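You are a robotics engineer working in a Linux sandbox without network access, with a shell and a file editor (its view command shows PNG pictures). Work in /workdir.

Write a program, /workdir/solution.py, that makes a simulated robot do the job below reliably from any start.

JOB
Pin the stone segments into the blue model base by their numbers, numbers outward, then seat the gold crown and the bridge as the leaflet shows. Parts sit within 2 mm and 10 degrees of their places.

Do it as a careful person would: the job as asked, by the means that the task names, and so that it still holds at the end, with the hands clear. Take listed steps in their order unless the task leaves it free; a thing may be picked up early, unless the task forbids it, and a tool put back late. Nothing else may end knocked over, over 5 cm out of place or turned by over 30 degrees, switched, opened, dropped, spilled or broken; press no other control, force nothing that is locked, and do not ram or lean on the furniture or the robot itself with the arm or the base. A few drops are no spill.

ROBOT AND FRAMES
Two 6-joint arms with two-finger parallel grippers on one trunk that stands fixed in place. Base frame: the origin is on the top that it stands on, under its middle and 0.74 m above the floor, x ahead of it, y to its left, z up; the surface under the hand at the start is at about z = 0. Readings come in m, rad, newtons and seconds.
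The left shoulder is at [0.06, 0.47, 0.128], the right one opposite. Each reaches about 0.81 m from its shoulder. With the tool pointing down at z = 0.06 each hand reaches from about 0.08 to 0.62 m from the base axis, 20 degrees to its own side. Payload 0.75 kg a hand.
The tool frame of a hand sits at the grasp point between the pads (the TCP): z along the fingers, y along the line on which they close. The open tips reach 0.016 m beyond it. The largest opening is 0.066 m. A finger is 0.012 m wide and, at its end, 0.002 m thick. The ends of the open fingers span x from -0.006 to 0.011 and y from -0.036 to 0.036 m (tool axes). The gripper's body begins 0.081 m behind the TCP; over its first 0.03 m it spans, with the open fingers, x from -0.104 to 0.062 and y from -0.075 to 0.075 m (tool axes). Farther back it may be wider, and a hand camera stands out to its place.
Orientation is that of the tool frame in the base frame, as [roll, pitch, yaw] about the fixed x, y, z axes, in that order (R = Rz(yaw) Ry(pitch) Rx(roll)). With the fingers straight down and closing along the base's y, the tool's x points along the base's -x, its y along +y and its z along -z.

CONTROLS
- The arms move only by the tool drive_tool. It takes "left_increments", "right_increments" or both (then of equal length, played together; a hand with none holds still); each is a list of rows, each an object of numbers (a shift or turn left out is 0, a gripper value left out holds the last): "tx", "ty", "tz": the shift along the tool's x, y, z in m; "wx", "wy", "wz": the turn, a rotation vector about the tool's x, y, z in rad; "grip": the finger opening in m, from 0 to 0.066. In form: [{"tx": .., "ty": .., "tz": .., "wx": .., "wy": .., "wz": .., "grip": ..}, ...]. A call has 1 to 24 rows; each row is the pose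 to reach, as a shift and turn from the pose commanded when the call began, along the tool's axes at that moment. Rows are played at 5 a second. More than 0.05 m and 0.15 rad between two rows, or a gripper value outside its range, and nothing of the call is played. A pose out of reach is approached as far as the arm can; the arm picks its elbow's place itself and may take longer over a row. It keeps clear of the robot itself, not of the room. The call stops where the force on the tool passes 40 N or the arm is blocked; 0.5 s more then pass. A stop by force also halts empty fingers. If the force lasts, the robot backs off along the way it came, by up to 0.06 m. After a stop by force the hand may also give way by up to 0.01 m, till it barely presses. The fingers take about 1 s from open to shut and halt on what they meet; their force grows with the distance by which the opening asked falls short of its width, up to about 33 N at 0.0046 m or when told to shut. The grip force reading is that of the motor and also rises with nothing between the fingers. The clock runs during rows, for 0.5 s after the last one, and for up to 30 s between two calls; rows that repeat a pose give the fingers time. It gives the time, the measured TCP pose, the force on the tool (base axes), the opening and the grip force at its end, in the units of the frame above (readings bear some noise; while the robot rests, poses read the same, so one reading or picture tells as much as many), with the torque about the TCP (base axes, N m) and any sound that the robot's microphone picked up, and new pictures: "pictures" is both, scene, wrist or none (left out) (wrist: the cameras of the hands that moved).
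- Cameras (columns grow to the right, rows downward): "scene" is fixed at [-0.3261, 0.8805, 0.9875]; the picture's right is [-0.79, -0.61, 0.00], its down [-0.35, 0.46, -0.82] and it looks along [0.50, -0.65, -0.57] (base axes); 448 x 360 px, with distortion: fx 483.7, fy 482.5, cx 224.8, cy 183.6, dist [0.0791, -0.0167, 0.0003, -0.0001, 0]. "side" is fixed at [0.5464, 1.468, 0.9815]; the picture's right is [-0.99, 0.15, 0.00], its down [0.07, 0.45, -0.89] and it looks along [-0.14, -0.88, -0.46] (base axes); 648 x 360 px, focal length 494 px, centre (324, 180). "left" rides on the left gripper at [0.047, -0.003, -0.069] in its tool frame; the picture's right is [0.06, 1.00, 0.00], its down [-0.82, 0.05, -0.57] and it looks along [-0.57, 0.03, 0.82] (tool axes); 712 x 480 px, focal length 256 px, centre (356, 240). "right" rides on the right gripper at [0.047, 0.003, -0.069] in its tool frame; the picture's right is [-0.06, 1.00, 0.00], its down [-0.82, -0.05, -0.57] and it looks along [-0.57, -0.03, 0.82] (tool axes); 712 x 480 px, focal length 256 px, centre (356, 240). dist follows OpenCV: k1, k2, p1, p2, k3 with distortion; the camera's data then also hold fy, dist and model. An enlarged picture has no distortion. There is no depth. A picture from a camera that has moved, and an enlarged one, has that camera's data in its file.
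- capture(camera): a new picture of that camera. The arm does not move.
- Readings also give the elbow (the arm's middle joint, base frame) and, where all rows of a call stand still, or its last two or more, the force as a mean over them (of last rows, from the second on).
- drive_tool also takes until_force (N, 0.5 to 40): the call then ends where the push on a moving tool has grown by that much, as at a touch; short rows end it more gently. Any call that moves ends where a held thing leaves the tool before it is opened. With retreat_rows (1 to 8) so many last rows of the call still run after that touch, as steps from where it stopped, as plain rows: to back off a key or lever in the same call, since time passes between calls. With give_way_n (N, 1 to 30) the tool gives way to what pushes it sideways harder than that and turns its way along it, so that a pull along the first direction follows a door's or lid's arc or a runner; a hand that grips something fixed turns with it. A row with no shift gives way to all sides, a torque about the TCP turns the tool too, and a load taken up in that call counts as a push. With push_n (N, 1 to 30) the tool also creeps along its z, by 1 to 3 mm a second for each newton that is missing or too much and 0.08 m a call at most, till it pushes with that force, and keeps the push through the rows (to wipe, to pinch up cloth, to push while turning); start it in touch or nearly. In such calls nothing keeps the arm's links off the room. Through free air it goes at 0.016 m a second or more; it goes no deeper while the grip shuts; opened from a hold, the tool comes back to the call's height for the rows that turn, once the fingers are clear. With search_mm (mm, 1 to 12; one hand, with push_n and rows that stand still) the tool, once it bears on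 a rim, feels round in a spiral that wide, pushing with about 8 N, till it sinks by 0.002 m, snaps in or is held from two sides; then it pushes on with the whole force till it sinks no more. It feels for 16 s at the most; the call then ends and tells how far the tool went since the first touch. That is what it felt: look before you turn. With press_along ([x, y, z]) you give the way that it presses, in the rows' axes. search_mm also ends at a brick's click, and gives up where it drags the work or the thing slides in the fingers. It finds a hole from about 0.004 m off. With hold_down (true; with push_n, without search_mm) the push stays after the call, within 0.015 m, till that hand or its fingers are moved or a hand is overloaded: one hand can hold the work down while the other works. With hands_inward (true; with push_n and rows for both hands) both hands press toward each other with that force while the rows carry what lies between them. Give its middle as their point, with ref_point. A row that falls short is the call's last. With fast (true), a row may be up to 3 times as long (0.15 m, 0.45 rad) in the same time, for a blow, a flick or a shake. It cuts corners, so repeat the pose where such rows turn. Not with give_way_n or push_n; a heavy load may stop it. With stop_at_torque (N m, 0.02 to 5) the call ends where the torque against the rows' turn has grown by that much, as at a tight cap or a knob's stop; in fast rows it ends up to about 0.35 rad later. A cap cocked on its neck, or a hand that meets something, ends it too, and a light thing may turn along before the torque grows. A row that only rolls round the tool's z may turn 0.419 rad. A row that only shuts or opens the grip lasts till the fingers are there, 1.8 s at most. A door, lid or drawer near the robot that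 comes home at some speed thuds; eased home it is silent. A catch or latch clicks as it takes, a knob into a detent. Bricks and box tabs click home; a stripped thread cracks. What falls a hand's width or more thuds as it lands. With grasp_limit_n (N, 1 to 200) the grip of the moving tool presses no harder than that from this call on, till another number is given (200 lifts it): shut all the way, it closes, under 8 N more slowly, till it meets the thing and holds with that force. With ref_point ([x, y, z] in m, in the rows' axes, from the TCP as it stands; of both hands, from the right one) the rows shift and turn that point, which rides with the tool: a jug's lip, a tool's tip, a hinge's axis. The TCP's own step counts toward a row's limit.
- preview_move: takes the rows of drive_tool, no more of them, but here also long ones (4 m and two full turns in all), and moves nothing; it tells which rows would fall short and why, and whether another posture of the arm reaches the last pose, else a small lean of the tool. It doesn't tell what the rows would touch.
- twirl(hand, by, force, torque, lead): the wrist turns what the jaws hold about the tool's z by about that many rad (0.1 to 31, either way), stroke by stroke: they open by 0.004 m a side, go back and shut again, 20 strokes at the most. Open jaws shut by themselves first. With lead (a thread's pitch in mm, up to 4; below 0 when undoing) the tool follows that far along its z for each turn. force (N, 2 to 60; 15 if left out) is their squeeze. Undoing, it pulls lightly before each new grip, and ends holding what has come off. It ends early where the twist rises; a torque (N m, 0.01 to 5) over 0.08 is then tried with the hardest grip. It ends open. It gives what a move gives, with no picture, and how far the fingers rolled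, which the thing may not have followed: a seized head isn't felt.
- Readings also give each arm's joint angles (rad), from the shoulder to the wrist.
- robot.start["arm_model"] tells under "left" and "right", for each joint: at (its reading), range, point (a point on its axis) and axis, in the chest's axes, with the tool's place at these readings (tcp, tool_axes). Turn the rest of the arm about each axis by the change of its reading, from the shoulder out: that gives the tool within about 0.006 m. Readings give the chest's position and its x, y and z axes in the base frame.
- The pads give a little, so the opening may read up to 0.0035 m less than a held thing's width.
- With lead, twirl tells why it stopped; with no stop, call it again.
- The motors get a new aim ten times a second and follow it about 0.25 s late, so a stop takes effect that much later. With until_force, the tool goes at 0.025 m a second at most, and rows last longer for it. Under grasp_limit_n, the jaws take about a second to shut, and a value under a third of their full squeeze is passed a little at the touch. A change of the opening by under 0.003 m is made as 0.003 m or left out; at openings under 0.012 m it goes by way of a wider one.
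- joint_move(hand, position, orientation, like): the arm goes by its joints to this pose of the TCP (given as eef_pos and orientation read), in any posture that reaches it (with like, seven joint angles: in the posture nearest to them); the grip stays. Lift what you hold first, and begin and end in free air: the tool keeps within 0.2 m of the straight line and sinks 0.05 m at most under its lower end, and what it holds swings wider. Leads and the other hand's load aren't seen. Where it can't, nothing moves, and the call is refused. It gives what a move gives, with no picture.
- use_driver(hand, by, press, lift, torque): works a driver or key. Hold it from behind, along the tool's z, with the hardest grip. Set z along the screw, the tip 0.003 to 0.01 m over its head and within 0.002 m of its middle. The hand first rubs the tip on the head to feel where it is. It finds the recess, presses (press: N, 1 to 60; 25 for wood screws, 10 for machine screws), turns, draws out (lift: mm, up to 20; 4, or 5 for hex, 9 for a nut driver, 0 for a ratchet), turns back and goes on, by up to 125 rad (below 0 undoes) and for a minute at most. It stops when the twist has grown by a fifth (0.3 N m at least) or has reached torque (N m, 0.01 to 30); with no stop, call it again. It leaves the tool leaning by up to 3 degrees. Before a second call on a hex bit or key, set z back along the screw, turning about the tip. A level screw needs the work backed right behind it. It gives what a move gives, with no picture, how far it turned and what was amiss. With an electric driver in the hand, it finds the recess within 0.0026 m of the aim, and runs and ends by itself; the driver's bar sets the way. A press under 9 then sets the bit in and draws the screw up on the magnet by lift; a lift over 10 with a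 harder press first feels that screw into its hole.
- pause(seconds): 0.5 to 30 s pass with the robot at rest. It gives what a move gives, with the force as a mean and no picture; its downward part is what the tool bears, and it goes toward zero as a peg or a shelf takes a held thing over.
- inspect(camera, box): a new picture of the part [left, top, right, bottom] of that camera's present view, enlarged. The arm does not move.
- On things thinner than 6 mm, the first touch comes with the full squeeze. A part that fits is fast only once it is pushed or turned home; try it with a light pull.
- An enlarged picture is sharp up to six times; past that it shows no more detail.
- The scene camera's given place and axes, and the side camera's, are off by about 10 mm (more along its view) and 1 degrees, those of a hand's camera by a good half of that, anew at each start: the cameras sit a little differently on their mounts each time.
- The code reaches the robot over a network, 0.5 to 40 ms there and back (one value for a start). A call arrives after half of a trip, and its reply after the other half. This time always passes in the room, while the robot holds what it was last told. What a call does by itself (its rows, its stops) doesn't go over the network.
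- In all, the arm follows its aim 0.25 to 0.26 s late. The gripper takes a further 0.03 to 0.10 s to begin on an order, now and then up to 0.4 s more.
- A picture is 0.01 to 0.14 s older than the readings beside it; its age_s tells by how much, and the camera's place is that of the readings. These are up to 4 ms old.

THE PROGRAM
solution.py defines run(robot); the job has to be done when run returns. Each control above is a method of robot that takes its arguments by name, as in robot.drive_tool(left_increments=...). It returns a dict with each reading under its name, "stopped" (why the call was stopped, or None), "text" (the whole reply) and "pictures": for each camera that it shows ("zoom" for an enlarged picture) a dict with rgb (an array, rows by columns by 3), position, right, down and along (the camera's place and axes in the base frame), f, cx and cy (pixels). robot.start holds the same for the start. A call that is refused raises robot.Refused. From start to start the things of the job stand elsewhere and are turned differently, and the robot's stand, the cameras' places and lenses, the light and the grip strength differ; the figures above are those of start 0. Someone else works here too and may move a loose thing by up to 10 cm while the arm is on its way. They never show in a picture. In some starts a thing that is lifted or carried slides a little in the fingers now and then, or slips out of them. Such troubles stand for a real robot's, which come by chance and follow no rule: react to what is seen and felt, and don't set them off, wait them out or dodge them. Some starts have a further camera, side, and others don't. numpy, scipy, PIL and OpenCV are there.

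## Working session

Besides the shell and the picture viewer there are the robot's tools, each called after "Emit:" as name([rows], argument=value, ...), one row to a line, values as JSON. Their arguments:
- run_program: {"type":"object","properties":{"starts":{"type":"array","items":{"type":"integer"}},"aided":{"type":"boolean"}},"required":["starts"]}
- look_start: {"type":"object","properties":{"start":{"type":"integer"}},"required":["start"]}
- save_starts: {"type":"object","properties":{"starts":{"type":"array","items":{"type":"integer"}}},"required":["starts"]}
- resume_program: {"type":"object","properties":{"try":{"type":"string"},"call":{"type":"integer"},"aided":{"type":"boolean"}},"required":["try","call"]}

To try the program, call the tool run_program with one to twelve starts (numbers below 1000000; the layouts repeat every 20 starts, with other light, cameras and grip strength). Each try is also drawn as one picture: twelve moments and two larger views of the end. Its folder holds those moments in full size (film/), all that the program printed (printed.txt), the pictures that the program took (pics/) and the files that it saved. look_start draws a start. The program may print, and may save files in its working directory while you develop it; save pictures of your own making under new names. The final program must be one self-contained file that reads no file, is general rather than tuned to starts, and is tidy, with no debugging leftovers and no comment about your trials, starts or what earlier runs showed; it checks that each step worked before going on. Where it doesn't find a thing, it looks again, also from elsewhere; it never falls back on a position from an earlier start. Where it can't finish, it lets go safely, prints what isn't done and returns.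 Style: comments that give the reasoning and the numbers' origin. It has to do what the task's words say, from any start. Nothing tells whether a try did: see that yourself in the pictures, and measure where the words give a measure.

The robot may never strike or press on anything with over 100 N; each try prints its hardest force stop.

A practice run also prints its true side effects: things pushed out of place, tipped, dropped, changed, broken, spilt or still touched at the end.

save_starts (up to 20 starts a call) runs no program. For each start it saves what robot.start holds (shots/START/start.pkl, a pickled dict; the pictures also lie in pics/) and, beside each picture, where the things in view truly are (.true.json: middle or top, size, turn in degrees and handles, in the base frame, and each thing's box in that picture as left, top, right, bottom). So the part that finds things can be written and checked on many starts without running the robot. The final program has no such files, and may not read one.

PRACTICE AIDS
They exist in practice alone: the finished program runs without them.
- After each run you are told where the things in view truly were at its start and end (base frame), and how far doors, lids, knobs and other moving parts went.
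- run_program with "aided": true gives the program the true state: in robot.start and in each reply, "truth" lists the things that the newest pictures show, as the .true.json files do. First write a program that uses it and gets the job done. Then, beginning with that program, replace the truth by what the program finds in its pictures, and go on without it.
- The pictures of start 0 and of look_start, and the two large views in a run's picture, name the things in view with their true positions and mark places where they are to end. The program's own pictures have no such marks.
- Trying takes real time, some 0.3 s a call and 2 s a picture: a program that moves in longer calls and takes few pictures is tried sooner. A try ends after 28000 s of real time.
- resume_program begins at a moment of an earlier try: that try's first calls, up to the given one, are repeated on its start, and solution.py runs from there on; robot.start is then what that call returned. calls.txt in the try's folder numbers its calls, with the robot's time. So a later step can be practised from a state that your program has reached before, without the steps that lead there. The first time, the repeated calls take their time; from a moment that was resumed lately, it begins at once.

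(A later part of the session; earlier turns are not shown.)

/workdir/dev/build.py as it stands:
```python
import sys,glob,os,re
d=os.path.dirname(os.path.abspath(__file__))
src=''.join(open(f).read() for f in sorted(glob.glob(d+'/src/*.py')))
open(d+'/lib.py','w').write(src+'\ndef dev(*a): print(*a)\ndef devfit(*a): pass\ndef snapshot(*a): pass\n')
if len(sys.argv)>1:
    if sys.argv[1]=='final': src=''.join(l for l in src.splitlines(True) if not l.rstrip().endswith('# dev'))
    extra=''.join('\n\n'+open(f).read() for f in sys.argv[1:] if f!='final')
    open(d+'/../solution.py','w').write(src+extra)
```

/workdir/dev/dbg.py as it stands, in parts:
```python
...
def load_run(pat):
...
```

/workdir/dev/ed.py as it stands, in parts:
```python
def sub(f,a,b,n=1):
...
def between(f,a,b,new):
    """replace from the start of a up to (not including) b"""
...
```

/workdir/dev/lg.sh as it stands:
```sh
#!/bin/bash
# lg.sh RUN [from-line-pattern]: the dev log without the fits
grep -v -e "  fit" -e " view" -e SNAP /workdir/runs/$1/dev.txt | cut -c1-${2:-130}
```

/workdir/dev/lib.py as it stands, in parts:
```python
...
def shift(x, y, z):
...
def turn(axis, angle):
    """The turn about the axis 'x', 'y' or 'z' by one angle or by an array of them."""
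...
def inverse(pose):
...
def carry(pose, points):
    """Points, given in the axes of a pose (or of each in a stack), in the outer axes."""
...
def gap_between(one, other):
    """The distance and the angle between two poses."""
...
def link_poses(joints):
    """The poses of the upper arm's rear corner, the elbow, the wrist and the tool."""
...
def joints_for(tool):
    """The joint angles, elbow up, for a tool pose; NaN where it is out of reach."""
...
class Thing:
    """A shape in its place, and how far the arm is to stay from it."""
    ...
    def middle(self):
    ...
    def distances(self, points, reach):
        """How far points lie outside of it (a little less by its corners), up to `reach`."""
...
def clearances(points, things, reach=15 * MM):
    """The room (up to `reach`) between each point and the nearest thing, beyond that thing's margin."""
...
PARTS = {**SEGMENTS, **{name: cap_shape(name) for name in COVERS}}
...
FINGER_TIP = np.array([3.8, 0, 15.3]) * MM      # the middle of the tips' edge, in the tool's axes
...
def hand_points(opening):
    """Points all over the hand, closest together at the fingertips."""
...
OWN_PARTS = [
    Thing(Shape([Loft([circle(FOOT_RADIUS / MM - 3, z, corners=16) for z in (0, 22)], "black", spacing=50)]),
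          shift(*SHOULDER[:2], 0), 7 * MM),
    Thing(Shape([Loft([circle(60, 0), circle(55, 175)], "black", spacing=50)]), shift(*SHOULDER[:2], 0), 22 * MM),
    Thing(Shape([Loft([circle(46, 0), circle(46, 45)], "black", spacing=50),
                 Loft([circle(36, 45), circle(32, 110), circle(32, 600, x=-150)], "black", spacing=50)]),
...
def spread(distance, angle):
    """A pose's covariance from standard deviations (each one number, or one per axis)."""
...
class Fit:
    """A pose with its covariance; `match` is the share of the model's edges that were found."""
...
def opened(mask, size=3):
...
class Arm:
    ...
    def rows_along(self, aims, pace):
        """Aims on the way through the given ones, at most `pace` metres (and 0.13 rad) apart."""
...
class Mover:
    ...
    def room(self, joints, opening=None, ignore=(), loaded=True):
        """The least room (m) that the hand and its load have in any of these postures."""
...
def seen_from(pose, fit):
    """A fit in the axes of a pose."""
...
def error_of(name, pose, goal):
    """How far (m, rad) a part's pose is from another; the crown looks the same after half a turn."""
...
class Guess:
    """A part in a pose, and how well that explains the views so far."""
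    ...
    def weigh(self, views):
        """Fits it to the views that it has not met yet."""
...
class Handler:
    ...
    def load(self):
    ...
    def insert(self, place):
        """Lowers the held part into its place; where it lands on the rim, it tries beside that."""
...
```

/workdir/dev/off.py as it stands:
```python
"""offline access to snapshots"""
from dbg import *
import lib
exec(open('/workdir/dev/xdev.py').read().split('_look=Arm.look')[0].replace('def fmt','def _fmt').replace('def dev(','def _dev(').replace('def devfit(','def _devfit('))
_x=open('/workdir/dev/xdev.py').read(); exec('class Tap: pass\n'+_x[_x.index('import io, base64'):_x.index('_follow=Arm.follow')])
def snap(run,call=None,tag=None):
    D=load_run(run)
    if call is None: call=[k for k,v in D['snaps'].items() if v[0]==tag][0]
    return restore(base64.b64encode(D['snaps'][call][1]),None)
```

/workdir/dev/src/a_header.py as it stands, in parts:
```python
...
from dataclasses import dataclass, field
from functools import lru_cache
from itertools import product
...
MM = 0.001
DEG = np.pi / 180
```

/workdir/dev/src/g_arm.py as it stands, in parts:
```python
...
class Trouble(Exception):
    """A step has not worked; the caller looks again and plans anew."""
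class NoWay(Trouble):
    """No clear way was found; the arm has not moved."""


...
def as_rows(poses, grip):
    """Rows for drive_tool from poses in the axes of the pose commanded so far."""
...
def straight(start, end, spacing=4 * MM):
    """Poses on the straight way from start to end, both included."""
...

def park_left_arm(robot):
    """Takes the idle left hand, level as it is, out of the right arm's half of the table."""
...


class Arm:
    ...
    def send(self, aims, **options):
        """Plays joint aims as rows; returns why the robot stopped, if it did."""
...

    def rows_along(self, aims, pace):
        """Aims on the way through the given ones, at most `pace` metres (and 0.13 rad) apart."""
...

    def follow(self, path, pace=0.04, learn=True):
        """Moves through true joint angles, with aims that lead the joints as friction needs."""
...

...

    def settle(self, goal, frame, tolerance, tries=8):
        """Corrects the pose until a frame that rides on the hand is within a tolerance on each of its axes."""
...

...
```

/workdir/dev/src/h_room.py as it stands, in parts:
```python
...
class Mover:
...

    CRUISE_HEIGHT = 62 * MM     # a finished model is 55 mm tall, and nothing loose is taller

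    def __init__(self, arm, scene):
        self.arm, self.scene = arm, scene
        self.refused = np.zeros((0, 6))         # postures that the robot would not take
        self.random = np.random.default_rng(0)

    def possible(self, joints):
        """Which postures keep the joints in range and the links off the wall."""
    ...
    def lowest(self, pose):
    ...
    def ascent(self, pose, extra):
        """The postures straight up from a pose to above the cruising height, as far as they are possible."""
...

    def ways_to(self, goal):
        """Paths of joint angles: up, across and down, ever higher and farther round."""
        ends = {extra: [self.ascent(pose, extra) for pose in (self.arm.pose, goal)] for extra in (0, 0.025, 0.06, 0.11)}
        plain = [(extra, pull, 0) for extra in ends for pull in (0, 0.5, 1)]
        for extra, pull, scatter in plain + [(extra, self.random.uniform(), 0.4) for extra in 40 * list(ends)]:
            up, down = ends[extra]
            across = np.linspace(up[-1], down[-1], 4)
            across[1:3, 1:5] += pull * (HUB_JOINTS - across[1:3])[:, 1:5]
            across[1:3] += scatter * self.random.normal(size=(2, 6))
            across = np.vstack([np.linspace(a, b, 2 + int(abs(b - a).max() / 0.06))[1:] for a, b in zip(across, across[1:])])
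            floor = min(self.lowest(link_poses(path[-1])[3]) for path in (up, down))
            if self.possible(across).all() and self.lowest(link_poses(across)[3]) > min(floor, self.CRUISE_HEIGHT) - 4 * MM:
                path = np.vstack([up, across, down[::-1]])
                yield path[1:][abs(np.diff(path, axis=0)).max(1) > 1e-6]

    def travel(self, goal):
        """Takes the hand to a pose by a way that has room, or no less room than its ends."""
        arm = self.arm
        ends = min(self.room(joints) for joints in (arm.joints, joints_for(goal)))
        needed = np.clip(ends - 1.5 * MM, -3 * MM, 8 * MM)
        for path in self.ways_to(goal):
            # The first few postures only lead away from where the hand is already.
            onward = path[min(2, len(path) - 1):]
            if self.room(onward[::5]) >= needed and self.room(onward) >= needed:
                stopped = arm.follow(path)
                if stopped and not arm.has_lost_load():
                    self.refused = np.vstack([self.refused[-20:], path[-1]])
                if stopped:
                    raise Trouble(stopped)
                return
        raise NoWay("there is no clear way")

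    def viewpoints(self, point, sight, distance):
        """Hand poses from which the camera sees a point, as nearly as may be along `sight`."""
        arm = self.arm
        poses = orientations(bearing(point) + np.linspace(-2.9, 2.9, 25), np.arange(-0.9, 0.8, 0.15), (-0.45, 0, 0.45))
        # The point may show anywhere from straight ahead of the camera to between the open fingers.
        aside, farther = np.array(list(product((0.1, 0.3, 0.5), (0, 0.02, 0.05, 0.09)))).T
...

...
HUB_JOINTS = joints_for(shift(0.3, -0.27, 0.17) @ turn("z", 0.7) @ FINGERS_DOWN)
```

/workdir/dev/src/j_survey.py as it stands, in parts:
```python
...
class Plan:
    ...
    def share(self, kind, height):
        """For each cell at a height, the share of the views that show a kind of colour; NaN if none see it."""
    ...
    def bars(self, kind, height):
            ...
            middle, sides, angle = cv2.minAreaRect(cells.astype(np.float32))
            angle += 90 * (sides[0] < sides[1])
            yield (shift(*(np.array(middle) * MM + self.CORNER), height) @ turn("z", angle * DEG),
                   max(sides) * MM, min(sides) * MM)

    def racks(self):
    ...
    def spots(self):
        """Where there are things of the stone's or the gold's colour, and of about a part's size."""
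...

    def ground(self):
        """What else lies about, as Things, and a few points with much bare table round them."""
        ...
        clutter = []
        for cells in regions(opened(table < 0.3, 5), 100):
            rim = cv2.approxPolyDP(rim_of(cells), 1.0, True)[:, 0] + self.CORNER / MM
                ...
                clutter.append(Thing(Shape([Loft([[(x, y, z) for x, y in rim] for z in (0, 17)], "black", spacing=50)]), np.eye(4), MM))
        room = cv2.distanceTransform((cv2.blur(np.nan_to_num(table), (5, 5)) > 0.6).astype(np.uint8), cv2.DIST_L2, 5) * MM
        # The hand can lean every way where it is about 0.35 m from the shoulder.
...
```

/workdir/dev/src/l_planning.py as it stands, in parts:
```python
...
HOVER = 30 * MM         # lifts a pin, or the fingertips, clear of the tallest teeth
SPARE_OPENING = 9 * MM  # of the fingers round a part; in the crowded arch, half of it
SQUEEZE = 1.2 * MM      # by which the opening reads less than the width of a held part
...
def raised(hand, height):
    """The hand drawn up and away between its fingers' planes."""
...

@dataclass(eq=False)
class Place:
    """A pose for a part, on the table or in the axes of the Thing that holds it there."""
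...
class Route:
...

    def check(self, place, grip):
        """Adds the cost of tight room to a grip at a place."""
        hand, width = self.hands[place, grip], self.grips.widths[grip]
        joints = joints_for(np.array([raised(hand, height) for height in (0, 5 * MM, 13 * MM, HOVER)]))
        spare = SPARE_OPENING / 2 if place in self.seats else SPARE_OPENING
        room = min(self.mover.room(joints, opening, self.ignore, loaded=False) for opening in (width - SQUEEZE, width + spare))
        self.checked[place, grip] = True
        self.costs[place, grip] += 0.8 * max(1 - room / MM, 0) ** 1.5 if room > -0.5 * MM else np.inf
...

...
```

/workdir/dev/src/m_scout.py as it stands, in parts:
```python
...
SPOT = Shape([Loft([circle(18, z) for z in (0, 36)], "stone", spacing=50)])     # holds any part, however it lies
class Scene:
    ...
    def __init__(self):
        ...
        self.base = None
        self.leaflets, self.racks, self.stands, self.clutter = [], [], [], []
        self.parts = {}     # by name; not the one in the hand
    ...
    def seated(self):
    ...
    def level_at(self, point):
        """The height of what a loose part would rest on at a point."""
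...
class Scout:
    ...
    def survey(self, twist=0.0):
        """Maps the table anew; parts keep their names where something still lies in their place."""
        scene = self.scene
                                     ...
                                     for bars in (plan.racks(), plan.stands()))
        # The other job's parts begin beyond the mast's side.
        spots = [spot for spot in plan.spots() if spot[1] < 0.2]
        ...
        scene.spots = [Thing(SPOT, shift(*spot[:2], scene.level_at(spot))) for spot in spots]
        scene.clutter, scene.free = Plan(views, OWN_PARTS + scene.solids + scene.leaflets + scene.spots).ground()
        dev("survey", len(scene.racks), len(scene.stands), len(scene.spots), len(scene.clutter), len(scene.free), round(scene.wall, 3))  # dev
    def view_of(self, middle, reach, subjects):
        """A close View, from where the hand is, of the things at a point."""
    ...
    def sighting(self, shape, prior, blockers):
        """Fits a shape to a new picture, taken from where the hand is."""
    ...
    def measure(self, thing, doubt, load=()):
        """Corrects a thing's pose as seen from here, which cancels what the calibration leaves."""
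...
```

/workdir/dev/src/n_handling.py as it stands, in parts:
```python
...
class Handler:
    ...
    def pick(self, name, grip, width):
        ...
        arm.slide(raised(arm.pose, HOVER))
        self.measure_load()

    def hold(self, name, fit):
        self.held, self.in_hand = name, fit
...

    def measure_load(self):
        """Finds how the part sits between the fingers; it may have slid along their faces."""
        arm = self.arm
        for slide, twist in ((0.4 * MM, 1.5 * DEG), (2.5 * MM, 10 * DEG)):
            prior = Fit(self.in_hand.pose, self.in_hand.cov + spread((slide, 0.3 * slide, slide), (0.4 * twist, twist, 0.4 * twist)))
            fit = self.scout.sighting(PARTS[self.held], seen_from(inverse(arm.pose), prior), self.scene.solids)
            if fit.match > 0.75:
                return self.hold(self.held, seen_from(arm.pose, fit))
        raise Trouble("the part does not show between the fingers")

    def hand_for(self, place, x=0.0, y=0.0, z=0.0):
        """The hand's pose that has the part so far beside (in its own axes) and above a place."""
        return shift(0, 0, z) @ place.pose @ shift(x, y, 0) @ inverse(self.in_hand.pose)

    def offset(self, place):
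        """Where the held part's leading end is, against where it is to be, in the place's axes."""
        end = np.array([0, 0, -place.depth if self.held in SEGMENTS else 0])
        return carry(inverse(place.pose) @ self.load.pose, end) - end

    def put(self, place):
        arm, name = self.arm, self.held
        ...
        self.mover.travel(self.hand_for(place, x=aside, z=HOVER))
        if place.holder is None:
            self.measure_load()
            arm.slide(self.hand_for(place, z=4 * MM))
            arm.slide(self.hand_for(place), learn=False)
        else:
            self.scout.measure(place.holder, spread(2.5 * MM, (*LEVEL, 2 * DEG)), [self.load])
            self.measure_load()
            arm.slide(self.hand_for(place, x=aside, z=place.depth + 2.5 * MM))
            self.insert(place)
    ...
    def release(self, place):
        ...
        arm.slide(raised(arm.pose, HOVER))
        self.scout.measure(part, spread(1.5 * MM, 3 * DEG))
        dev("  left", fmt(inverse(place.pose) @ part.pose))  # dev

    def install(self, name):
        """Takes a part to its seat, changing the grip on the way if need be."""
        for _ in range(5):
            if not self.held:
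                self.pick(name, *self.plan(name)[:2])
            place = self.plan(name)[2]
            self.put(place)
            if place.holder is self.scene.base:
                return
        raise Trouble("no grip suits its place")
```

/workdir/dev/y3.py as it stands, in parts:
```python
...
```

```bash
cd /workdir/dev; ls ../runs | tail -1; ./lg.sh $(ls ../runs | tail -1)
```

```text
021_start0
 325  492s p4 survey 2 1 0 7 3 -0.578
 325  492s p4 ['1', '2', '3', '4', '5', '6', '7', '8', 'bridge', 'crown']
 325  492s p4 == 7
 325  492s p4  plan 7 cost 10.9 tilt 89 w 16 to table
 335  522s p5  grip 15.0 of 16.2 17.0
 337  524s p6  plan 7 cost 9.9 tilt 89 w 16 to table
 344  539s p8   left (1.1 1.4 0.5 | -0.4 -0.7 0.6)
 344  539s p8  plan 7 cost 6.6 tilt 55 w 16 to rack
 351  562s p9  grip 15.0 of 16.2 19.0
 353  564s p10  plan 7 cost 5.1 tilt 53 w 16 to rack
 362  581s p14   over True [ 0.1  0.7 12.9]
 363  582s p14   in [-1.   1.5 10.4] [-1.7, -1.0, 4.8]
 366  586s p14   over True [ 0.6  0.2 12.6]
 367  587s p14   in [-0.2  0.3 10.2] [-0.9, 1.8, 5.6]
 369  590s p14   over True [-1.   0.  12.2]
 370  591s p14   in [-0.7  0.3  9.9] [0.7, -0.2, 4.6]
 374  594s p16   over True [ 0.3  0.6 13.8]
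 375  595s p16   in [-0.   0.1 10.6] [-1.2, -1.1, 8.2]
 378  599s p16   over True [ 1.1 -0.2 13.3]
 379  600s p16   in [ 1.4  0.5 10.6] [-1.0, -0.1, 8.0]
 381  603s p16   over True [-1.7  0.5 13.2]
 382  604s p16   in [-1.1 -0.7  8. ] [1.3, 0.0, -0.2]
 383  606s p16   down [-0.8 -0.1  3.5] [-0.3, 0.9, 1.4]
 384  606s p17   seen [-0.8 -0.1  3.6]
 387  609s p18   left (0.0 -0.3 -0.1 | 0.1 0.8 -0.2)
 387  609s p18  plan 7 cost 1.7 tilt 34 w 16 to base
 395  628s p19  grip 15.0 of 16.2 19.5
 397  629s p20  plan 7 cost 4.8 tilt 37 w 16 to rack
 404  641s p24   over True [ 0.2 -0.4 12.8]
 405  642s p24   in [0.5 0.3 7.9] [-1.3, -1.5, -0.6]
 406  644s p24   down [0.2 0.5 3.3] [-1.0, -0.3, 0.2]
 407  644s p25   seen [0.2 0.5 3.3]
 410  646s p26   left (0.6 0.5 -1.0 | -0.2 -1.5 0.2)
 410  646s p26  plan 7 cost 1.7 tilt 34 w 16 to base
 417  657s p27  grip 15.0 of 16.2 19.1
 419  659s p28  plan 7 cost 0.4 tilt 36 w 16 to base
 423  662s p31 TROUBLE the part does not show between the fingers
 433  674s p36 survey 3 1 2 4 3 -0.578
 439  691s p39 ['1', '2', '3', '4', '5', '6', '8', '9', 'bridge', 'crown']
 439  691s p39 == 7
 439  691s p39  plan 7 cost 0.4 tilt 36 w 16 to base
 443  695s p42 TROUBLE the part does not show between the fingers
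 453  709s p47 survey 2 1 4 6 3 -0.578
 460  724s p50 STOP [ 1.33 -0.2   2.28 -0.02  1.39 -0.02] [ 1.33 -0.19  2.28 -0.03  1.38 -0.02] ["right joints allow a turn about 
 460  724s p50 TROUBLE stopped in row 9 (right hand): the held thing left the tool; the commanded pose is now the measured one
 472  739s p55 survey 3 1 1 4 3 -0.578
 476  748s p57 ['1', '2', '3', '4', '5', '6', '7', '8', '9', 'bridge', 'crown']
 476  748s p57 == 7
 476  748s p57  plan 7 cost 6.9 tilt 42 w 8 to rack
 478  772s p57 STOP [1.2  0.04 2.47 0.32 1.46 0.29] [ 1.09 -0.12  2.5   0.33  1.46  0.1 ] ["right hand out of reach, approached as
 478  772s p57 TROUBLE a row fell short
```

```bash
cd /workdir/dev; grep -e " p2[5-9] " -e " p3[01] " ../runs/021_start0/dev.txt | grep fit; grep STOP ../runs/021_start0/dev.txt | cut -c1-900; python3 vw.py 021_start0 3 0.6 19 20 27 28 29 30 31 42 57
```

```text
 407  644s p25     fit 7 m0.97 n149 (0.0 0.0 0.0 | -0.1 -0.0 0.1)
 410  646s p26     fit 7 m0.97 n200 (0.6 0.5 -1.0 | -0.2 -1.5 0.2)
 413  651s p27     fit 7 m0.96 n206 (0.2 0.0 -0.1 | -0.1 0.3 -0.2)
 419  659s p28     fit 7 m0.98 n151 (-0.4 0.1 0.7 | 0.3 1.1 -0.1)
 421  662s p29     fit base m0.99 n205 (0.9 0.6 0.6 | 0.2 0.1 -0.1)
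 422  662s p30     fit 7 m0.39 n169 (0.7 -0.0 0.6 | -0.8 -0.7 -0.4)
 423  662s p31     fit 7 m0.47 n183 (3.7 0.1 1.6 | -0.5 -4.2 -3.0)
 460  724s p50 STOP [ 1.33 -0.2   2.28 -0.02  1.39 -0.02] [ 1.33 -0.19  2.28 -0.03  1.38 -0.02] ["right joints allow a turn about the tool's z of: [2.967, -2.967]", 'stopped in row 9 (right hand): the held thing left the tool; the commanded pose is now the measured one']
 478  772s p57 STOP [1.2  0.04 2.47 0.32 1.46 0.29] [ 1.09 -0.12  2.5   0.33  1.46  0.1 ] ["right hand out of reach, approached as far as the arm can: row 5 (row 5: the arm would meet the robot's body; short by 0.008 m and 0.122 rad)", "right joints allow a turn about the tool's z of: [2.967, -3.142]"]
```

View /tmp/m.png

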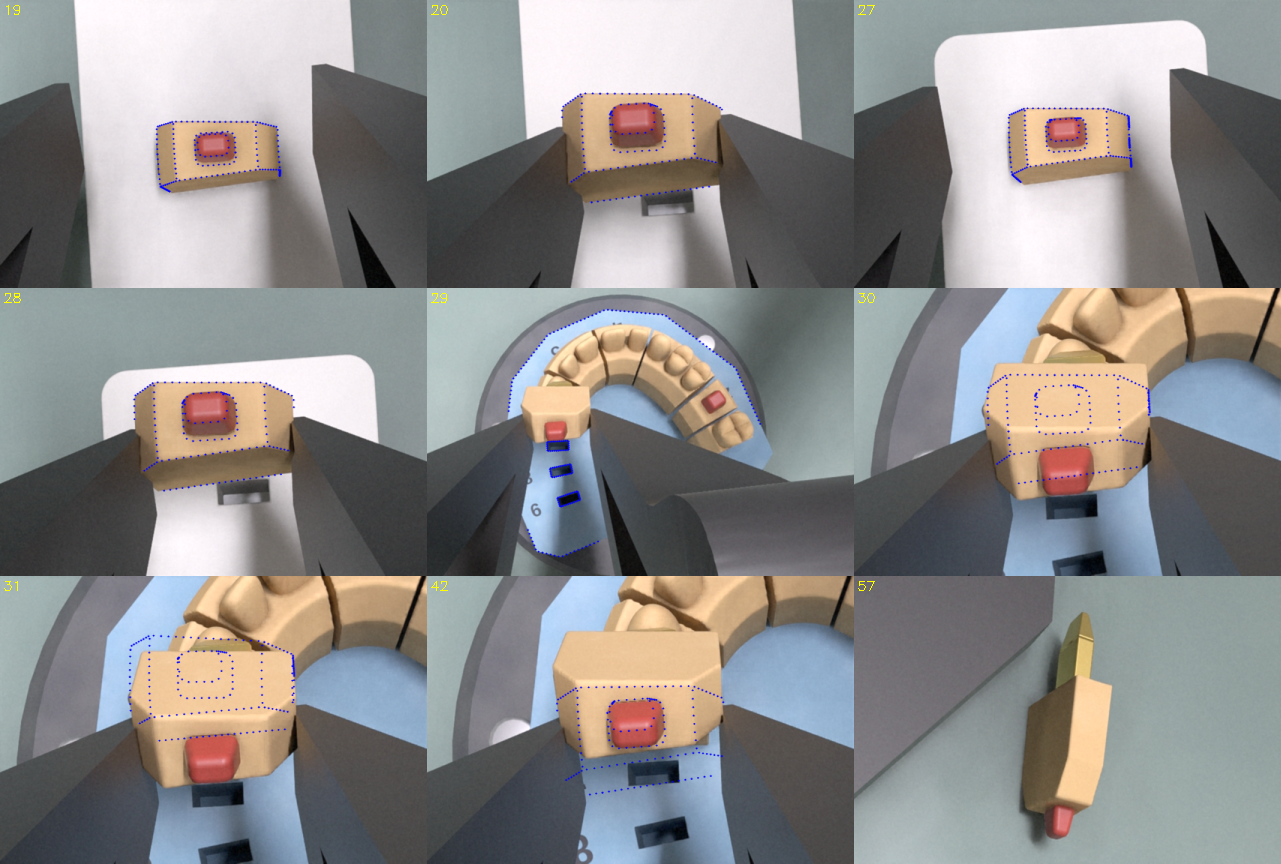

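```bash
cd /workdir/dev; cat > /tmp/a.py <<'E'
import sys; sys.path.insert(0,'/workdir/dev')
from off import *
D=load_run('021_start0'); J=snap('021_start0',call=423)[0]; A=J.arm
m=[m for m in D['moves'] if m['call']==420][0]
things=[t for t in J.scene.solids]
def show_(Q):
    P=carry(link_poses(Q+A.offsets)[3],A.load); c=clearances(P,things,0.05).min(1)+0.003
    tip=carry(link_poses(Q+A.offsets)[3]@J.handler.in_hand.pose,[0,0,-.011])
    return tip*1000,c*1000
t,c=show_(m['path']); print(np.c_[t,c].round(0)[-14:])
A.aim=m['start']; R=A.rows_along(m['path'],0.04); t,c=show_(R); print(np.c_[t,c].round(0)[-5:])
F=np.concatenate([np.linspace(a,b,20) for a,b in zip(R,R[1:])]); print('rows min',show_(F)[1].min())
print('end',show_(m['end'][None]))
E
python3 /tmp/a.py
```

```text
[[ 336. -367.   76.   53.]
 [ 342. -353.   77.   53.]
 [ 348. -338.   77.   53.]
 [ 352. -323.   77.   53.]
 [ 356. -308.   76.   52.]
 [ 359. -293.   75.   44.]
 [ 362. -278.   74.   34.]
 [ 364. -263.   72.   29.]
 [ 365. -248.   70.   22.]
 [ 365. -234.   68.   13.]
 [ 365. -219.   65.    9.]
 [ 364. -204.   62.   10.]
 [ 364. -204.   56.    5.]
 [ 364. -204.   49.    4.]]
[[ 345. -347.   77.   53.]
 [ 356. -309.   76.   52.]
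 [ 363. -270.   73.   30.]
 [ 365. -230.   67.   11.]
 [ 364. -204.   49.    4.]]
rows min -0.5343029603355267
end (array([[ 361.53, -206.59,   50.35]]), array([2.08]))
```

```bash
cd /workdir/dev; cat > /tmp/a.py <<'E'
import sys; sys.path.insert(0,'/workdir/dev')
from off import *
from vw import picture
D=load_run('021_start0')
for n,T,c in D['things']:
    if str(n).startswith(('rack','spot','hand')): print(n,fmt(T),np.ptp(c,axis=0)*1000,c.mean(0)*1000)
J=snap('021_start0',call=478)[0]; A=J.arm; M=J.mover
q=np.array([1.2,0.04,2.47,0.32,1.46,0.29])+A.offsets
P=carry(link_poses(q)[3],hand_points(0.017)); print([ (t.distances(P,0.1).min()*1000).round(1) for t in OWN_PARTS], M.room(q), fmt(link_poses(q)[3]), fmt(link_poses(q)[2]))
i=OWN_PARTS[1].distances(P,0.1).argmin(); print(hand_points(0.017)[i],P[i])
E
python3 /tmp/a.py;  python3 vw.py 021_start0 3 0.6 51 52 53 54 55
```

```text
rack1 (  275.4  -393.1   19.4 |    0.0   -0.1   90.3) [174.  40.  18.] [ 0.  0. -9.]
rack0 (  273.5   -32.0   18.0 |    0.0    0.0   90.0) [140.  40.  18.] [ 0.  0. -9.]
rack1 (  -57.1   -75.0   18.0 |    0.0    0.0   90.9) [174.  40.  18.] [ 0.  0. -9.]
hand (  513.3   -15.7    0.0 |    0.0    0.0   -6.7) [200.   432.06 270.  ] [111.67 -95.28  90.  ]
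hand (  526.2   250.2    0.0 |    0.0    0.0    0.7) [200.   572.33 270.  ] [111.67  52.4   90.  ]
hand (    0.0     0.0    0.0 |    0.0    0.0    0.0) [138.  66.  17.] [384.5 169.    8.5]
hand (    0.0     0.0    0.0 |    0.0    0.0    0.0) [50. 69. 17.] [250.   146.15   8.5 ]
hand (    0.0     0.0    0.0 |    0.0    0.0    0.0) [10. 25. 17.] [ 164.   -431.17    8.5 ]
hand (    0.0     0.0    0.0 |    0.0    0.0    0.0) [10. 15. 17.] [ -2.67 107.5    8.5 ]
[np.float64(15.3), np.float64(53.2), np.float64(100.0)] -1.0 (   41.0  -338.4   49.7 | -178.6  -48.0 -139.2) (  150.3  -237.6  183.4 |  163.7  -45.9 -115.2)
[ 0.02 -0.02 -0.02] [ 0.06 -0.36  0.08]
```

View /tmp/m.png

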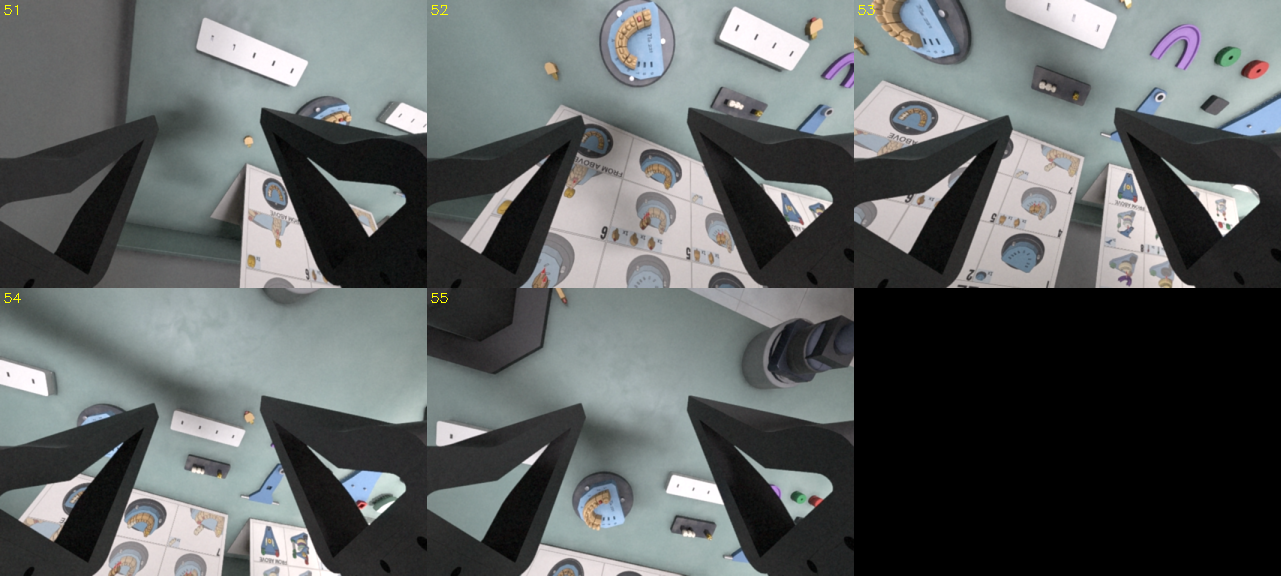

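```bash
cd /workdir/dev; grep -n -B3 -A8 preview_move x*.py e*.py | cut -c1-220 | head -50; grep -l -i "preview" ../runs/*/calls.txt; cat > /tmp/a.py <<'E'
import sys; sys.path.insert(0,'/workdir/dev')
from off import *
D=load_run('021_start0'); m=D['moves'][-1]
J=snap('021_start0',call=478)[0]; A=J.arm; M=J.mover
A.aim=m['aim0']; R=A.rows_along(m['path'],0.04)
for q in R:
    q=q+A.offsets; P=carry(link_poses(q)[3],hand_points(0.017)); print(q.round(2),[ float((t.distances(P,0.1).min()*1000).round(1)) for t in OWN_PARTS], fmt(link_poses(q)[3]))
E
python3 /tmp/a.py
```

```text
x1.py-23-    A.follow([joints_for(shift(.26,-.30,.12)@FINGERS_DOWN)])
x1.py-24-    def prev(G):
x1.py-25-        st=step_between(np.eye(4),inverse(link_poses(A.aim)[3])@G)
x1.py:26:        return robot.preview_move(right_increments=[dict(zip(("tx","ty","tz","wx","wy","wz"),st.tolist()))])['text']
x1.py-27-    for r in (0.2,0.17,0.15,0.13,0.11):
x1.py-28-        for yaw in (0,1.57,2.6):
x1.py-29-            for pitch in (0,0.35):
x1.py-30-                az=0.8
x1.py-31-                G=shift(0.06+r*np.cos(az),-0.47+r*np.sin(az),0.02)@turn('z',az)@turn('y',pitch)@turn('z',yaw)@FINGERS_DOWN
x1.py-32-                log.append(dict(kind='prev',r=r,yaw=yaw,pitch=pitch,G=G,text=prev(G)))
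x1.py-33-    for r in (0.16,0.13,0.11,0.09,0.07):
x1.py-34-        for yaw in (0,1.57,2.6):
../runs/009_start2/calls.txt
[ 0.93 -0.23  2.57  0.39  1.27 -0.26] [21.2, 35.9, 100.0] (   76.8  -328.0   56.5 |  155.7  -22.6 -119.1)
[ 0.98 -0.2   2.55  0.37  1.32 -0.14] [23.1, 40.7, 100.0] (   68.5  -330.1   59.9 |  158.0  -28.7 -121.0)
[ 1.04 -0.16  2.52  0.36  1.38 -0.03] [24.8, 46.0, 100.0] (   61.1  -332.6   63.5 |  161.5  -34.4 -123.6)
[ 1.09 -0.12  2.5   0.35  1.43  0.08] [29.8, 51.7, 100.0] (   54.5  -335.1   67.3 |  166.3  -39.6 -127.0)
[ 1.14 -0.08  2.47  0.33  1.48  0.19] [35.1, 51.5, 100.0] (   48.7  -337.6   71.2 |  172.6  -44.1 -131.6)
[ 1.2  -0.05  2.45  0.32  1.53  0.3 ] [40.6, 52.0, 100.0] (   43.5  -340.0   75.3 | -179.6  -47.6 -137.4)
[1.21 0.05 2.47 0.32 1.43 0.29] [14.5, 51.4, 100.0] (   42.4  -340.5   48.8 | -177.6  -48.3 -138.8)
```

```bash
cd /workdir/dev; python3 - <<'E'
import pickle
L=pickle.load(open('../runs/009_start2/log.pkl','rb')); L=L['log'] if isinstance(L,dict) else L
P=[l for l in L if l.get('kind','').startswith('prev')]
seen=set()
for l in P:
    k=l['text'][:25]
    if k not in seen: seen.add(k); print(repr(l['text'][:420]))
print([(l['r'],l['yaw'],l.get('pitch'),'S' if 'short' in l['text'] and 'body' in l['text'] else 'r' if 'short' in l['text'] else '.') for l in P[:30] if l['r']<0.16])
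E
```

```text
'every row is in reach'
'right hand would fall short: row 1 (row 1: joint 6 at its end (1 is at the shoulder); short by 0.025 m and 0.593 rad; another posture of the arm reaches the last pose)'
[(0.15, 0, 0, '.'), (0.15, 0, 0.35, '.'), (0.15, 1.57, 0, 'S'), (0.15, 1.57, 0.35, 'S'), (0.15, 2.6, 0, 'r'), (0.15, 2.6, 0.35, 'r'), (0.13, 0, 0, 'S'), (0.13, 0, 0.35, '.'), (0.13, 1.57, 0, 'S'), (0.13, 1.57, 0.35, 'S'), (0.13, 2.6, 0, 'r'), (0.13, 2.6, 0.35, 'r'), (0.11, 0, 0, 'S'), (0.11, 0, 0.35, 'S'), (0.11, 1.57, 0, 'S'), (0.11, 1.57, 0.35, 'S'), (0.11, 2.6, 0, 'r'), (0.11, 2.6, 0.35, 'r')]
```

```bash
cd /workdir/dev
python3 - <<'E'
from ed import *
between('g_arm.py','    def rows_along(','    def settle(','''    def accepts(self, path):
        """Whether the robot would take the arm through true joint angles; it has its own idea of its body."""
        aims = path[np.linspace(0, len(path) - 1, min(len(path), 24)).round().astype(int)] - self.offsets
        poses = inverse(link_poses(self.aim)[3]) @ link_poses(aims + self.leads(aims).mean(1))[3]
        return "fall short" not in self.robot.preview_move(right_increments=as_rows(poses, self.grip))["text"]

    def follow(self, legs, pace=0.04, learn=True):
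        """Moves through true joint angles, with aims that lead the joints as friction needs."""
        rows, goal = [self.aim], self.reading
        for leg in legs:
            goals = np.vstack([goal, leg - self.offsets])
            steps, goal = np.diff(goals, axis=0), goals[-1]
            # The first aim only takes up the slack, so that all joints then start together.
            ways = (np.sign(steps) * (abs(steps) > 1e-4) * (np.ptp(goals, axis=0) > self.LEAST_STEP))[[0, *range(len(steps))]]
            leads = self.leads(goals)
            aims = goals + leads.mean(1) + ways * (leads[:, 1] - leads.mean(1))
            # The arm is 0.25 s late, so it gets two rows to arrive, or it would cut the corner.
            rows += [*evenly(np.vstack([rows[-1], aims]), pace), aims[-1], aims[-1]]
        # The last row eases off, lest the joints creep on.
        stopped = self.send(np.array(rows[1:] + [goal + leads[-1].mean(0)]))
        if stopped:
            raise Trouble(stopped)
        if learn:
            change = (0.4 * (goal - self.reading) * abs(ways[-1])).clip(-0.006, 0.006)
            # A part of it holds for the other way too: the middle between the leads drifts.
            self.learnt += change * np.where(ways[-1] == np.array([[-1], [1]]), 1.0, 0.7)

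    def slide(self, goal, pace=0.012, learn=True):
        """Moves the hand straight to a pose nearby."""
        path = joints_for(straight(self.pose, goal, 0.015)[1:])
        if not np.isfinite(path).all() or abs(path - self.joints).max() > 0.9:
            raise NoWay("the pose is out of reach")
        self.follow([path], pace, learn)

''')
sub('g_arm.py','''def park_left_arm(''','''def evenly(aims, pace):
    """Joint angles on the way through the given ones, with the hand at most `pace` (m) and 0.13 rad apart."""
    fine = np.vstack([aims[0], *(np.linspace(a, b, 2 + int(abs(b - a).max() / 0.01))[1:] for a, b in zip(aims, aims[1:]))])
    poses = link_poses(fine)[3]
    distance, angle = gap_between(poses[:-1], poses[1:])
    progress = np.r_[0, np.cumsum(np.maximum(distance / pace, angle / 0.13) + 1e-9)]
    marks = np.linspace(0, progress[-1], int(progress[-1]) + 2)[1:]
    return np.column_stack([np.interp(marks, progress, column) for column in fine.T])


def park_left_arm(''')
sub('g_arm.py','''    """No clear way was found; the arm has not moved."""''','''    """A move can't be made as planned; all is still where it was, so a new plan will do."""''')
sub('h_room.py','CRUISE_HEIGHT = 62 * MM ','CRUISE_HEIGHT = 72 * MM ')
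between('h_room.py','    def ways_to(','    def viewpoints(','''    def ways_to(self, goal):
        """Legs of joint angles: up, across and down, ever higher and farther round."""
        ends = {extra: [self.ascent(pose, extra) for pose in (self.arm.pose, goal)] for extra in (0, 0.025, 0.06, 0.11)}
        plain = [(extra, pull, 0) for extra in ends for pull in (0, 0.5, 1)]
        for extra, pull, scatter in plain + [(extra, self.random.uniform(), 0.4) for extra in 40 * list(ends)]:
            up, down = ends[extra]
            across = np.linspace(up[-1], down[-1], 4)
            across[1:3, 1:5] += pull * (HUB_JOINTS - across[1:3])[:, 1:5]
            across[1:3] += scatter * self.random.normal(size=(2, 6))
            across = np.vstack([np.linspace(a, b, 2 + int(abs(b - a).max() / 0.06))[1:] for a, b in zip(across, across[1:])])
            floor = min(self.lowest(link_poses(path[-1])[3]) for path in (up, down))
            if self.possible(across).all() and self.lowest(link_poses(across)[3]) > min(floor, self.CRUISE_HEIGHT) - 4 * MM:
                yield up, across, down[::-1]

    def travel(self, goal):
        """Takes the hand to a pose by a way on which each leg has room, or no less room than its ends."""
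        refusals = 0
        for up, across, down in self.ways_to(goal):
            legs = [leg for leg in (up, np.vstack([up[-1], across]), down) if np.ptp(leg, axis=0).max() > 1e-3]
            if all(self.has_room(leg) for leg in legs):
                if not legs:
                    return
                if self.arm.accepts(np.vstack(legs)):
                    return self.arm.follow([leg[1:] for leg in legs])
                refusals += 1
                if refusals > 3:
                    break
        self.refused = np.vstack([self.refused[-20:], np.nan_to_num(joints_for(goal))])
        raise NoWay("there is no clear way")

    def has_room(self, leg):
        needed = np.clip(min(self.room(leg[0]), self.room(leg[-1])) - 1.5 * MM, -3 * MM, 10 * MM)
        # The first postures of all only lead away from where the hand is already.
        onward = leg[min(2, len(leg) - 1):]
        return self.room(onward[::5]) >= needed and self.room(onward) >= needed

''')
sub('h_room.py','# postures that the robot would not take','# postures to which no way was found')
sub('j_survey.py','''            angle += 90 * (sides[0] < sides[1])
            yield (shift(*(np.array(middle) * MM + self.CORNER), height) @ turn("z", angle * DEG),
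                   max(sides) * MM, min(sides) * MM)
''','''            middle, angle = np.array(middle) * MM + self.CORNER, angle + 90 * (sides[0] < sides[1])
            if middle[0] > 0.03:    # behind the mast, the table ends
                yield shift(*middle, height) @ turn("z", angle * DEG), max(sides) * MM, min(sides) * MM
''')
between('j_survey.py','    def ground(','        clutter = []','''    @cached_property
    def table(self):
        return self.share("table", 0)

    def is_bare(self, point):
        column, row = np.clip((point[:2] - self.CORNER) / MM, 3, np.subtract(self.SIZE, 4)).astype(int)
        return self.table[row - 3:row + 4, column - 3:column + 4].mean() > 0.8

    def ground(self):
        """What else lies about, as Things, and a few points with much bare table round them."""
''')
sub('j_survey.py','opened(table < 0.3, 5)','opened(self.table < 0.3, 5)')
sub('j_survey.py','np.nan_to_num(table)','np.nan_to_num(self.table)')
sub('a_header.py','import lru_cache','import cached_property, lru_cache')
between('m_scout.py','        # The other job\'s parts','        scene.clutter, scene.free','''        scene.parts = {name: part for name, part in scene.parts.items()
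                       if (part.holder in scene.solids if part.holder else not plan.is_bare(part.middle))}
        # The other job's parts lie beyond y = 0.2.
        scene.spots = [Thing(SPOT, shift(*spot[:2], scene.level_at(spot))) for spot in plan.spots() if spot[1] < 0.2
                       and all(np.linalg.norm((spot - part.middle)[:2]) > 22 * MM for part in scene.parts.values())]
''')
sub('m_scout.py','parts keep their names where something still lies in their place','parts are taken to lie where they did, unless the table is bare there')
between('l_planning.py','    def check(','        self.checked[place, grip] = True','''    def check(self, place, grip):
        """Adds the cost of tight room to a grip at a place."""
        spare = SPARE_OPENING / 2 if place in self.seats else SPARE_OPENING
        room = room_to_work(self.mover, self.hands[place, grip], self.grips.widths[grip], spare, self.ignore)
''')
sub('l_planning.py','''@dataclass(eq=False)
class Place:''','''def room_to_work(mover, hand, width, spare, ignore):
    """The room for a hand to come down to a pose and leave it, shut on a part or opened."""
    joints = joints_for(np.array([raised(hand, height) for height in (0, 5 * MM, 13 * MM, HOVER)]))
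    return min(mover.room(joints, opening, ignore, loaded=False) for opening in (width - SQUEEZE, width + spare))


@dataclass(eq=False)
class Place:''')
between('n_handling.py','    def measure_load(','    def hand_for(','''    def measure_load(self):
        """Finds how the part sits between the fingers; it may have slid or swung along their faces."""
        arm, shape, last = self.arm, PARTS[self.held], self.in_hand
        prior = Fit(last.pose, last.cov + spread(np.array([0.4, 0.15, 0.4]) * MM, np.array([0.6, 1.5, 0.6]) * DEG))
        fit = self.scout.sighting(shape, seen_from(inverse(arm.pose), prior), self.scene.solids)
        if fit.match < 0.8:
            view = self.scout.view_of(carry(arm.pose, FINGER_TIP), 22 * MM, [])
            doubt = spread(np.array([2, 0.4, 2]) * MM, np.array([2, 5, 2]) * DEG)
            poses = shift(*FINGER_TIP) @ turn("y", np.arange(-90, 91, 9) * DEG) @ shift(*-FINGER_TIP) @ last.pose
            fit = max((Guess(self.held, seen_from(inverse(arm.pose), Fit(pose, doubt))).weigh([view]) for pose in poses),
                      key=lambda guess: guess.score).fit
            dev("  swung", round(fit.match, 2), fmt(inverse(arm.pose @ last.pose) @ fit.pose))  # dev
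            if fit.match < 0.7:
                raise Trouble("the part does not show between the fingers")
        self.hold(self.held, seen_from(arm.pose, fit))
        distance, angle = gap_between(last.pose, self.in_hand.pose)
        if distance > 2.5 * MM or angle > 6 * DEG:
            raise NoWay("it has slid in the fingers")

''')
sub('n_handling.py','''        if place.holder is None:
            self.measure_load()
''','''        self.measure_load()
        if place.holder is None:
''')
sub('n_handling.py','''[self.load])
            self.measure_load()
            arm.slide(self.hand_for(place, x=aside''','''[self.load])
            arm.slide(self.hand_for(place, x=aside''')
between('n_handling.py','        self.scout.measure(part, spread(1.5',None,'''        self.scout.measure(part, spread(1.5 * MM, 3 * DEG))
        dev("  left", fmt(inverse(place.pose) @ part.pose))  # dev
        # A slot places a part better than one picture does.
        distance, angle = error_of(name, part.pose, place.pose)
        if place.holder and distance < 1.5 * MM and angle < 4 * DEG:
            part.pose = place.pose

    def suits(self, place):
        """Whether the grip, as it has turned out, leaves the hand room at a place."""
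        hand, width = self.hand_for(place, z=place.slack), self.arm.opening + SQUEEZE
        return room_to_work(self.mover, hand, width, SPARE_OPENING / 2, []) > -1.2 * MM

    def install(self, name):
        """Takes a part to its seat, changing the grip on the way if need be."""
        place = None
        for _ in range(12):
            try:
                if not self.held:
                    grip, width, place = self.plan(name)
                    self.pick(name, grip, width)
                if not place or not self.suits(place):
                    place = self.plan(name)[2]
                self.put(place)
                if place.holder is self.scene.base:
                    return
            except NoWay as reason:
                dev("NOWAY", reason)  # dev
                print(f"Planning anew for {name}: {reason}.")
        raise Trouble("no grip suits its place")
''')
s=open('xdev.py').read()
s=s[:s.index('def follow(self')]+'''def follow(self,legs,pace=0.04,learn=True):
    r0,a0,l0=self.reading,self.aim,self.learnt.copy()
    try: _follow(self,legs,pace,learn)
    finally: DEV.setdefault('moves',[]).append(dict(call=DEV['calls'],start=r0,aim0=a0,path=np.vstack(legs)-self.offsets,end=self.reading,aim=self.aim,learnt=l0,learn=learn,pace=pace,force=self.reply['right_ft_force'],grip=self.grip))
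Arm.follow=follow
'''
open('xdev.py','w').write(s)
E
python3 build.py xdev.py y1.py && python3 -c "import lib"
```

```text
(no output)
```

Emit:
run_program(starts=[0,1], aided=true)

```text
start 0: the program ran to its end; ended at 670 s after 541 calls; force stops 0; side effects: dm die7 is still touched; picture: runs/022_start0/film.png
truly, at the start (base frame, m): blue model base middle [0.337, -0.216, 0.015], turned 28.0 degrees; molar segment middle [0.186, -0.31, 0.004], turned 135.0 degrees; crown die middle [0.149, -0.121, 0.005], turned -75.0 degrees; three-tooth segment middle [0.143, 0.006, 0.018], turned -173.0 degrees; left incisor segment middle [0.226, -0.14, 0.018], turned 178.0 degrees; right incisor segment middle [0.224, -0.262, 0.018], turned -103.0 degrees; canine segment middle [0.359, -0.405, 0.018], turned -76.0 degrees; premolar die middle [0.282, 0.071, 0.003], turned -34.0 degrees; gap segment middle [0.412, -0.336, 0.005], turned 123.0 degrees; bridge die middle [0.226, 0.036, 0.005], turned 141.0 degrees; porcelain bridge middle [0.365, -0.029, 0.026], turned -91.0 degrees; incisal pin middle [0.44, 0.512, 0.049], turned -90.0 degrees; green upper model middle [0.343, 0.505, 0.014], turned -90.0 degrees; post rack middle [0.439, 0.56, 0.012], turned -90.0 degrees; leaflet middle [0.608, 0.375, 0.133], turned -90.0 degrees; articulator frame middle [0.307, 0.375, 0.011], turned -90.0 degrees
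truly, at the end (base frame, m): blue model base middle [0.337, -0.216, 0.015], turned 28.0 degrees; molar segment middle [0.306, -0.215, 0.036], turned -57.0 degrees; three-tooth segment middle [0.324, -0.234, 0.037], turned -35.0 degrees; premolar die middle [0.281, 0.072, 0.033], turned -32.0 degrees; gap segment middle [0.412, -0.336, 0.005], turned 123.0 degrees; bridge die middle [0.226, 0.036, 0.005], turned 141.0 degrees; gold crown middle [0.366, 0.021, 0.026], turned -91.0 degrees; porcelain bridge middle [0.365, -0.029, 0.026], turned -91.0 degrees; purple bite record middle [0.25, 0.14, 0.004], turned -90.0 degrees; die rack middle [0.269, -0.036, 0.009], turned -90.0 degrees; crown stand middle [0.365, -0.007, 0.013], turned -91.0 degrees; upper arm middle [0.376, 0.16, 0.008], turned -90.0 degrees; green lock nut middle [0.239, 0.215, 0.007], turned 90.0 degrees; incisal table middle [0.304, 0.265, 0.008], turned -90.0 degrees; red lock nut middle [0.239, 0.27, 0.007], turned 90.0 degrees; brass thumb nut middle [0.374, 0.265, 0.007], turned 90.0 degrees
Planning anew for 2: there is no clear way.
Planning anew for 4: there is no clear way.
Planning anew for 4: there is no clear way.
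Planning anew for 4: there is no clear way.
Planning anew for 4: there is no clear way.
Planning anew for 4: there is no clear way.
Planning anew for 4: there is no clear way.
Planning anew for 4: there is no clear way.
Planning anew for 4: there is no clear way.
Planning anew for 5: it has slid in the fingers.
Planning anew for 6: it has slid in the fingers.
Planning anew for 7: there is no clear way.
6 seated; 4 troubles

start 1: the program ran to its end; ended at 597 s after 455 calls; force stops 0; side effects: none; picture: runs/022_start1/film.png
truly, at the start (base frame, m): blue model base middle [0.31, -0.181, 0.015], turned -90.0 degrees; molar segment middle [0.186, -0.358, 0.004], turned -98.0 degrees; crown die middle [0.377, -0.39, 0.005], turned -29.0 degrees; three-tooth segment middle [0.129, -0.013, 0.018], turned -119.0 degrees; left incisor segment middle [0.214, -0.184, 0.018], turned -83.0 degrees; right incisor segment middle [0.159, -0.252, 0.018], turned -80.0 degrees; canine segment middle [0.197, -0.458, 0.018], turned 8.0 degrees; premolar die middle [0.312, -0.09, 0.003], turned -8.0 degrees; gap segment middle [0.189, -0.305, 0.005], turned -70.0 degrees; bridge die middle [0.199, -0.045, 0.005], turned 159.0 degrees; porcelain bridge middle [0.373, -0.072, 0.026], turned -81.0 degrees; incisal pin middle [0.44, 0.512, 0.049], turned -90.0 degrees; green upper model middle [0.343, 0.505, 0.014], turned -90.0 degrees; post rack middle [0.439, 0.56, 0.012], turned -90.0 degrees; die rack middle [0.269, -0.395, 0.009], turned -90.0 degrees; articulator frame middle [0.307, 0.375, 0.011], turned -90.0 degrees
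truly, at the end (base frame, m): blue model base middle [0.31, -0.181, 0.015], turned -90.0 degrees; molar segment middle [0.326, -0.155, 0.036], turned -176.0 degrees; crown die middle [0.316, -0.156, 0.035], turned -170.0 degrees; three-tooth segment middle [0.301, -0.161, 0.037], turned -154.0 degrees; left incisor segment middle [0.289, -0.173, 0.037], turned -113.0 degrees; right incisor segment middle [0.288, -0.188, 0.037], turned -71.0 degrees; canine segment middle [0.296, -0.199, 0.037], turned -33.0 degrees; premolar die middle [0.306, -0.088, 0.003], turned -8.0 degrees; gap segment middle [0.189, -0.305, 0.005], turned -70.0 degrees; bridge die middle [0.199, -0.045, 0.005], turned 159.0 degrees; gold crown middle [0.364, -0.024, 0.026], turned -81.0 degrees; porcelain bridge middle [0.373, -0.072, 0.026], turned -81.0 degrees; incisal pin middle [0.44, 0.512, 0.049], turned -90.0 degrees; die rack middle [0.269, -0.035, 0.009], turned -90.0 degrees; crown stand middle [0.369, -0.051, 0.013], turned -81.0 degrees; green upper model middle [0.343, 0.505, 0.014], turned -90.0 degrees
6 seated; 4 troubles
```

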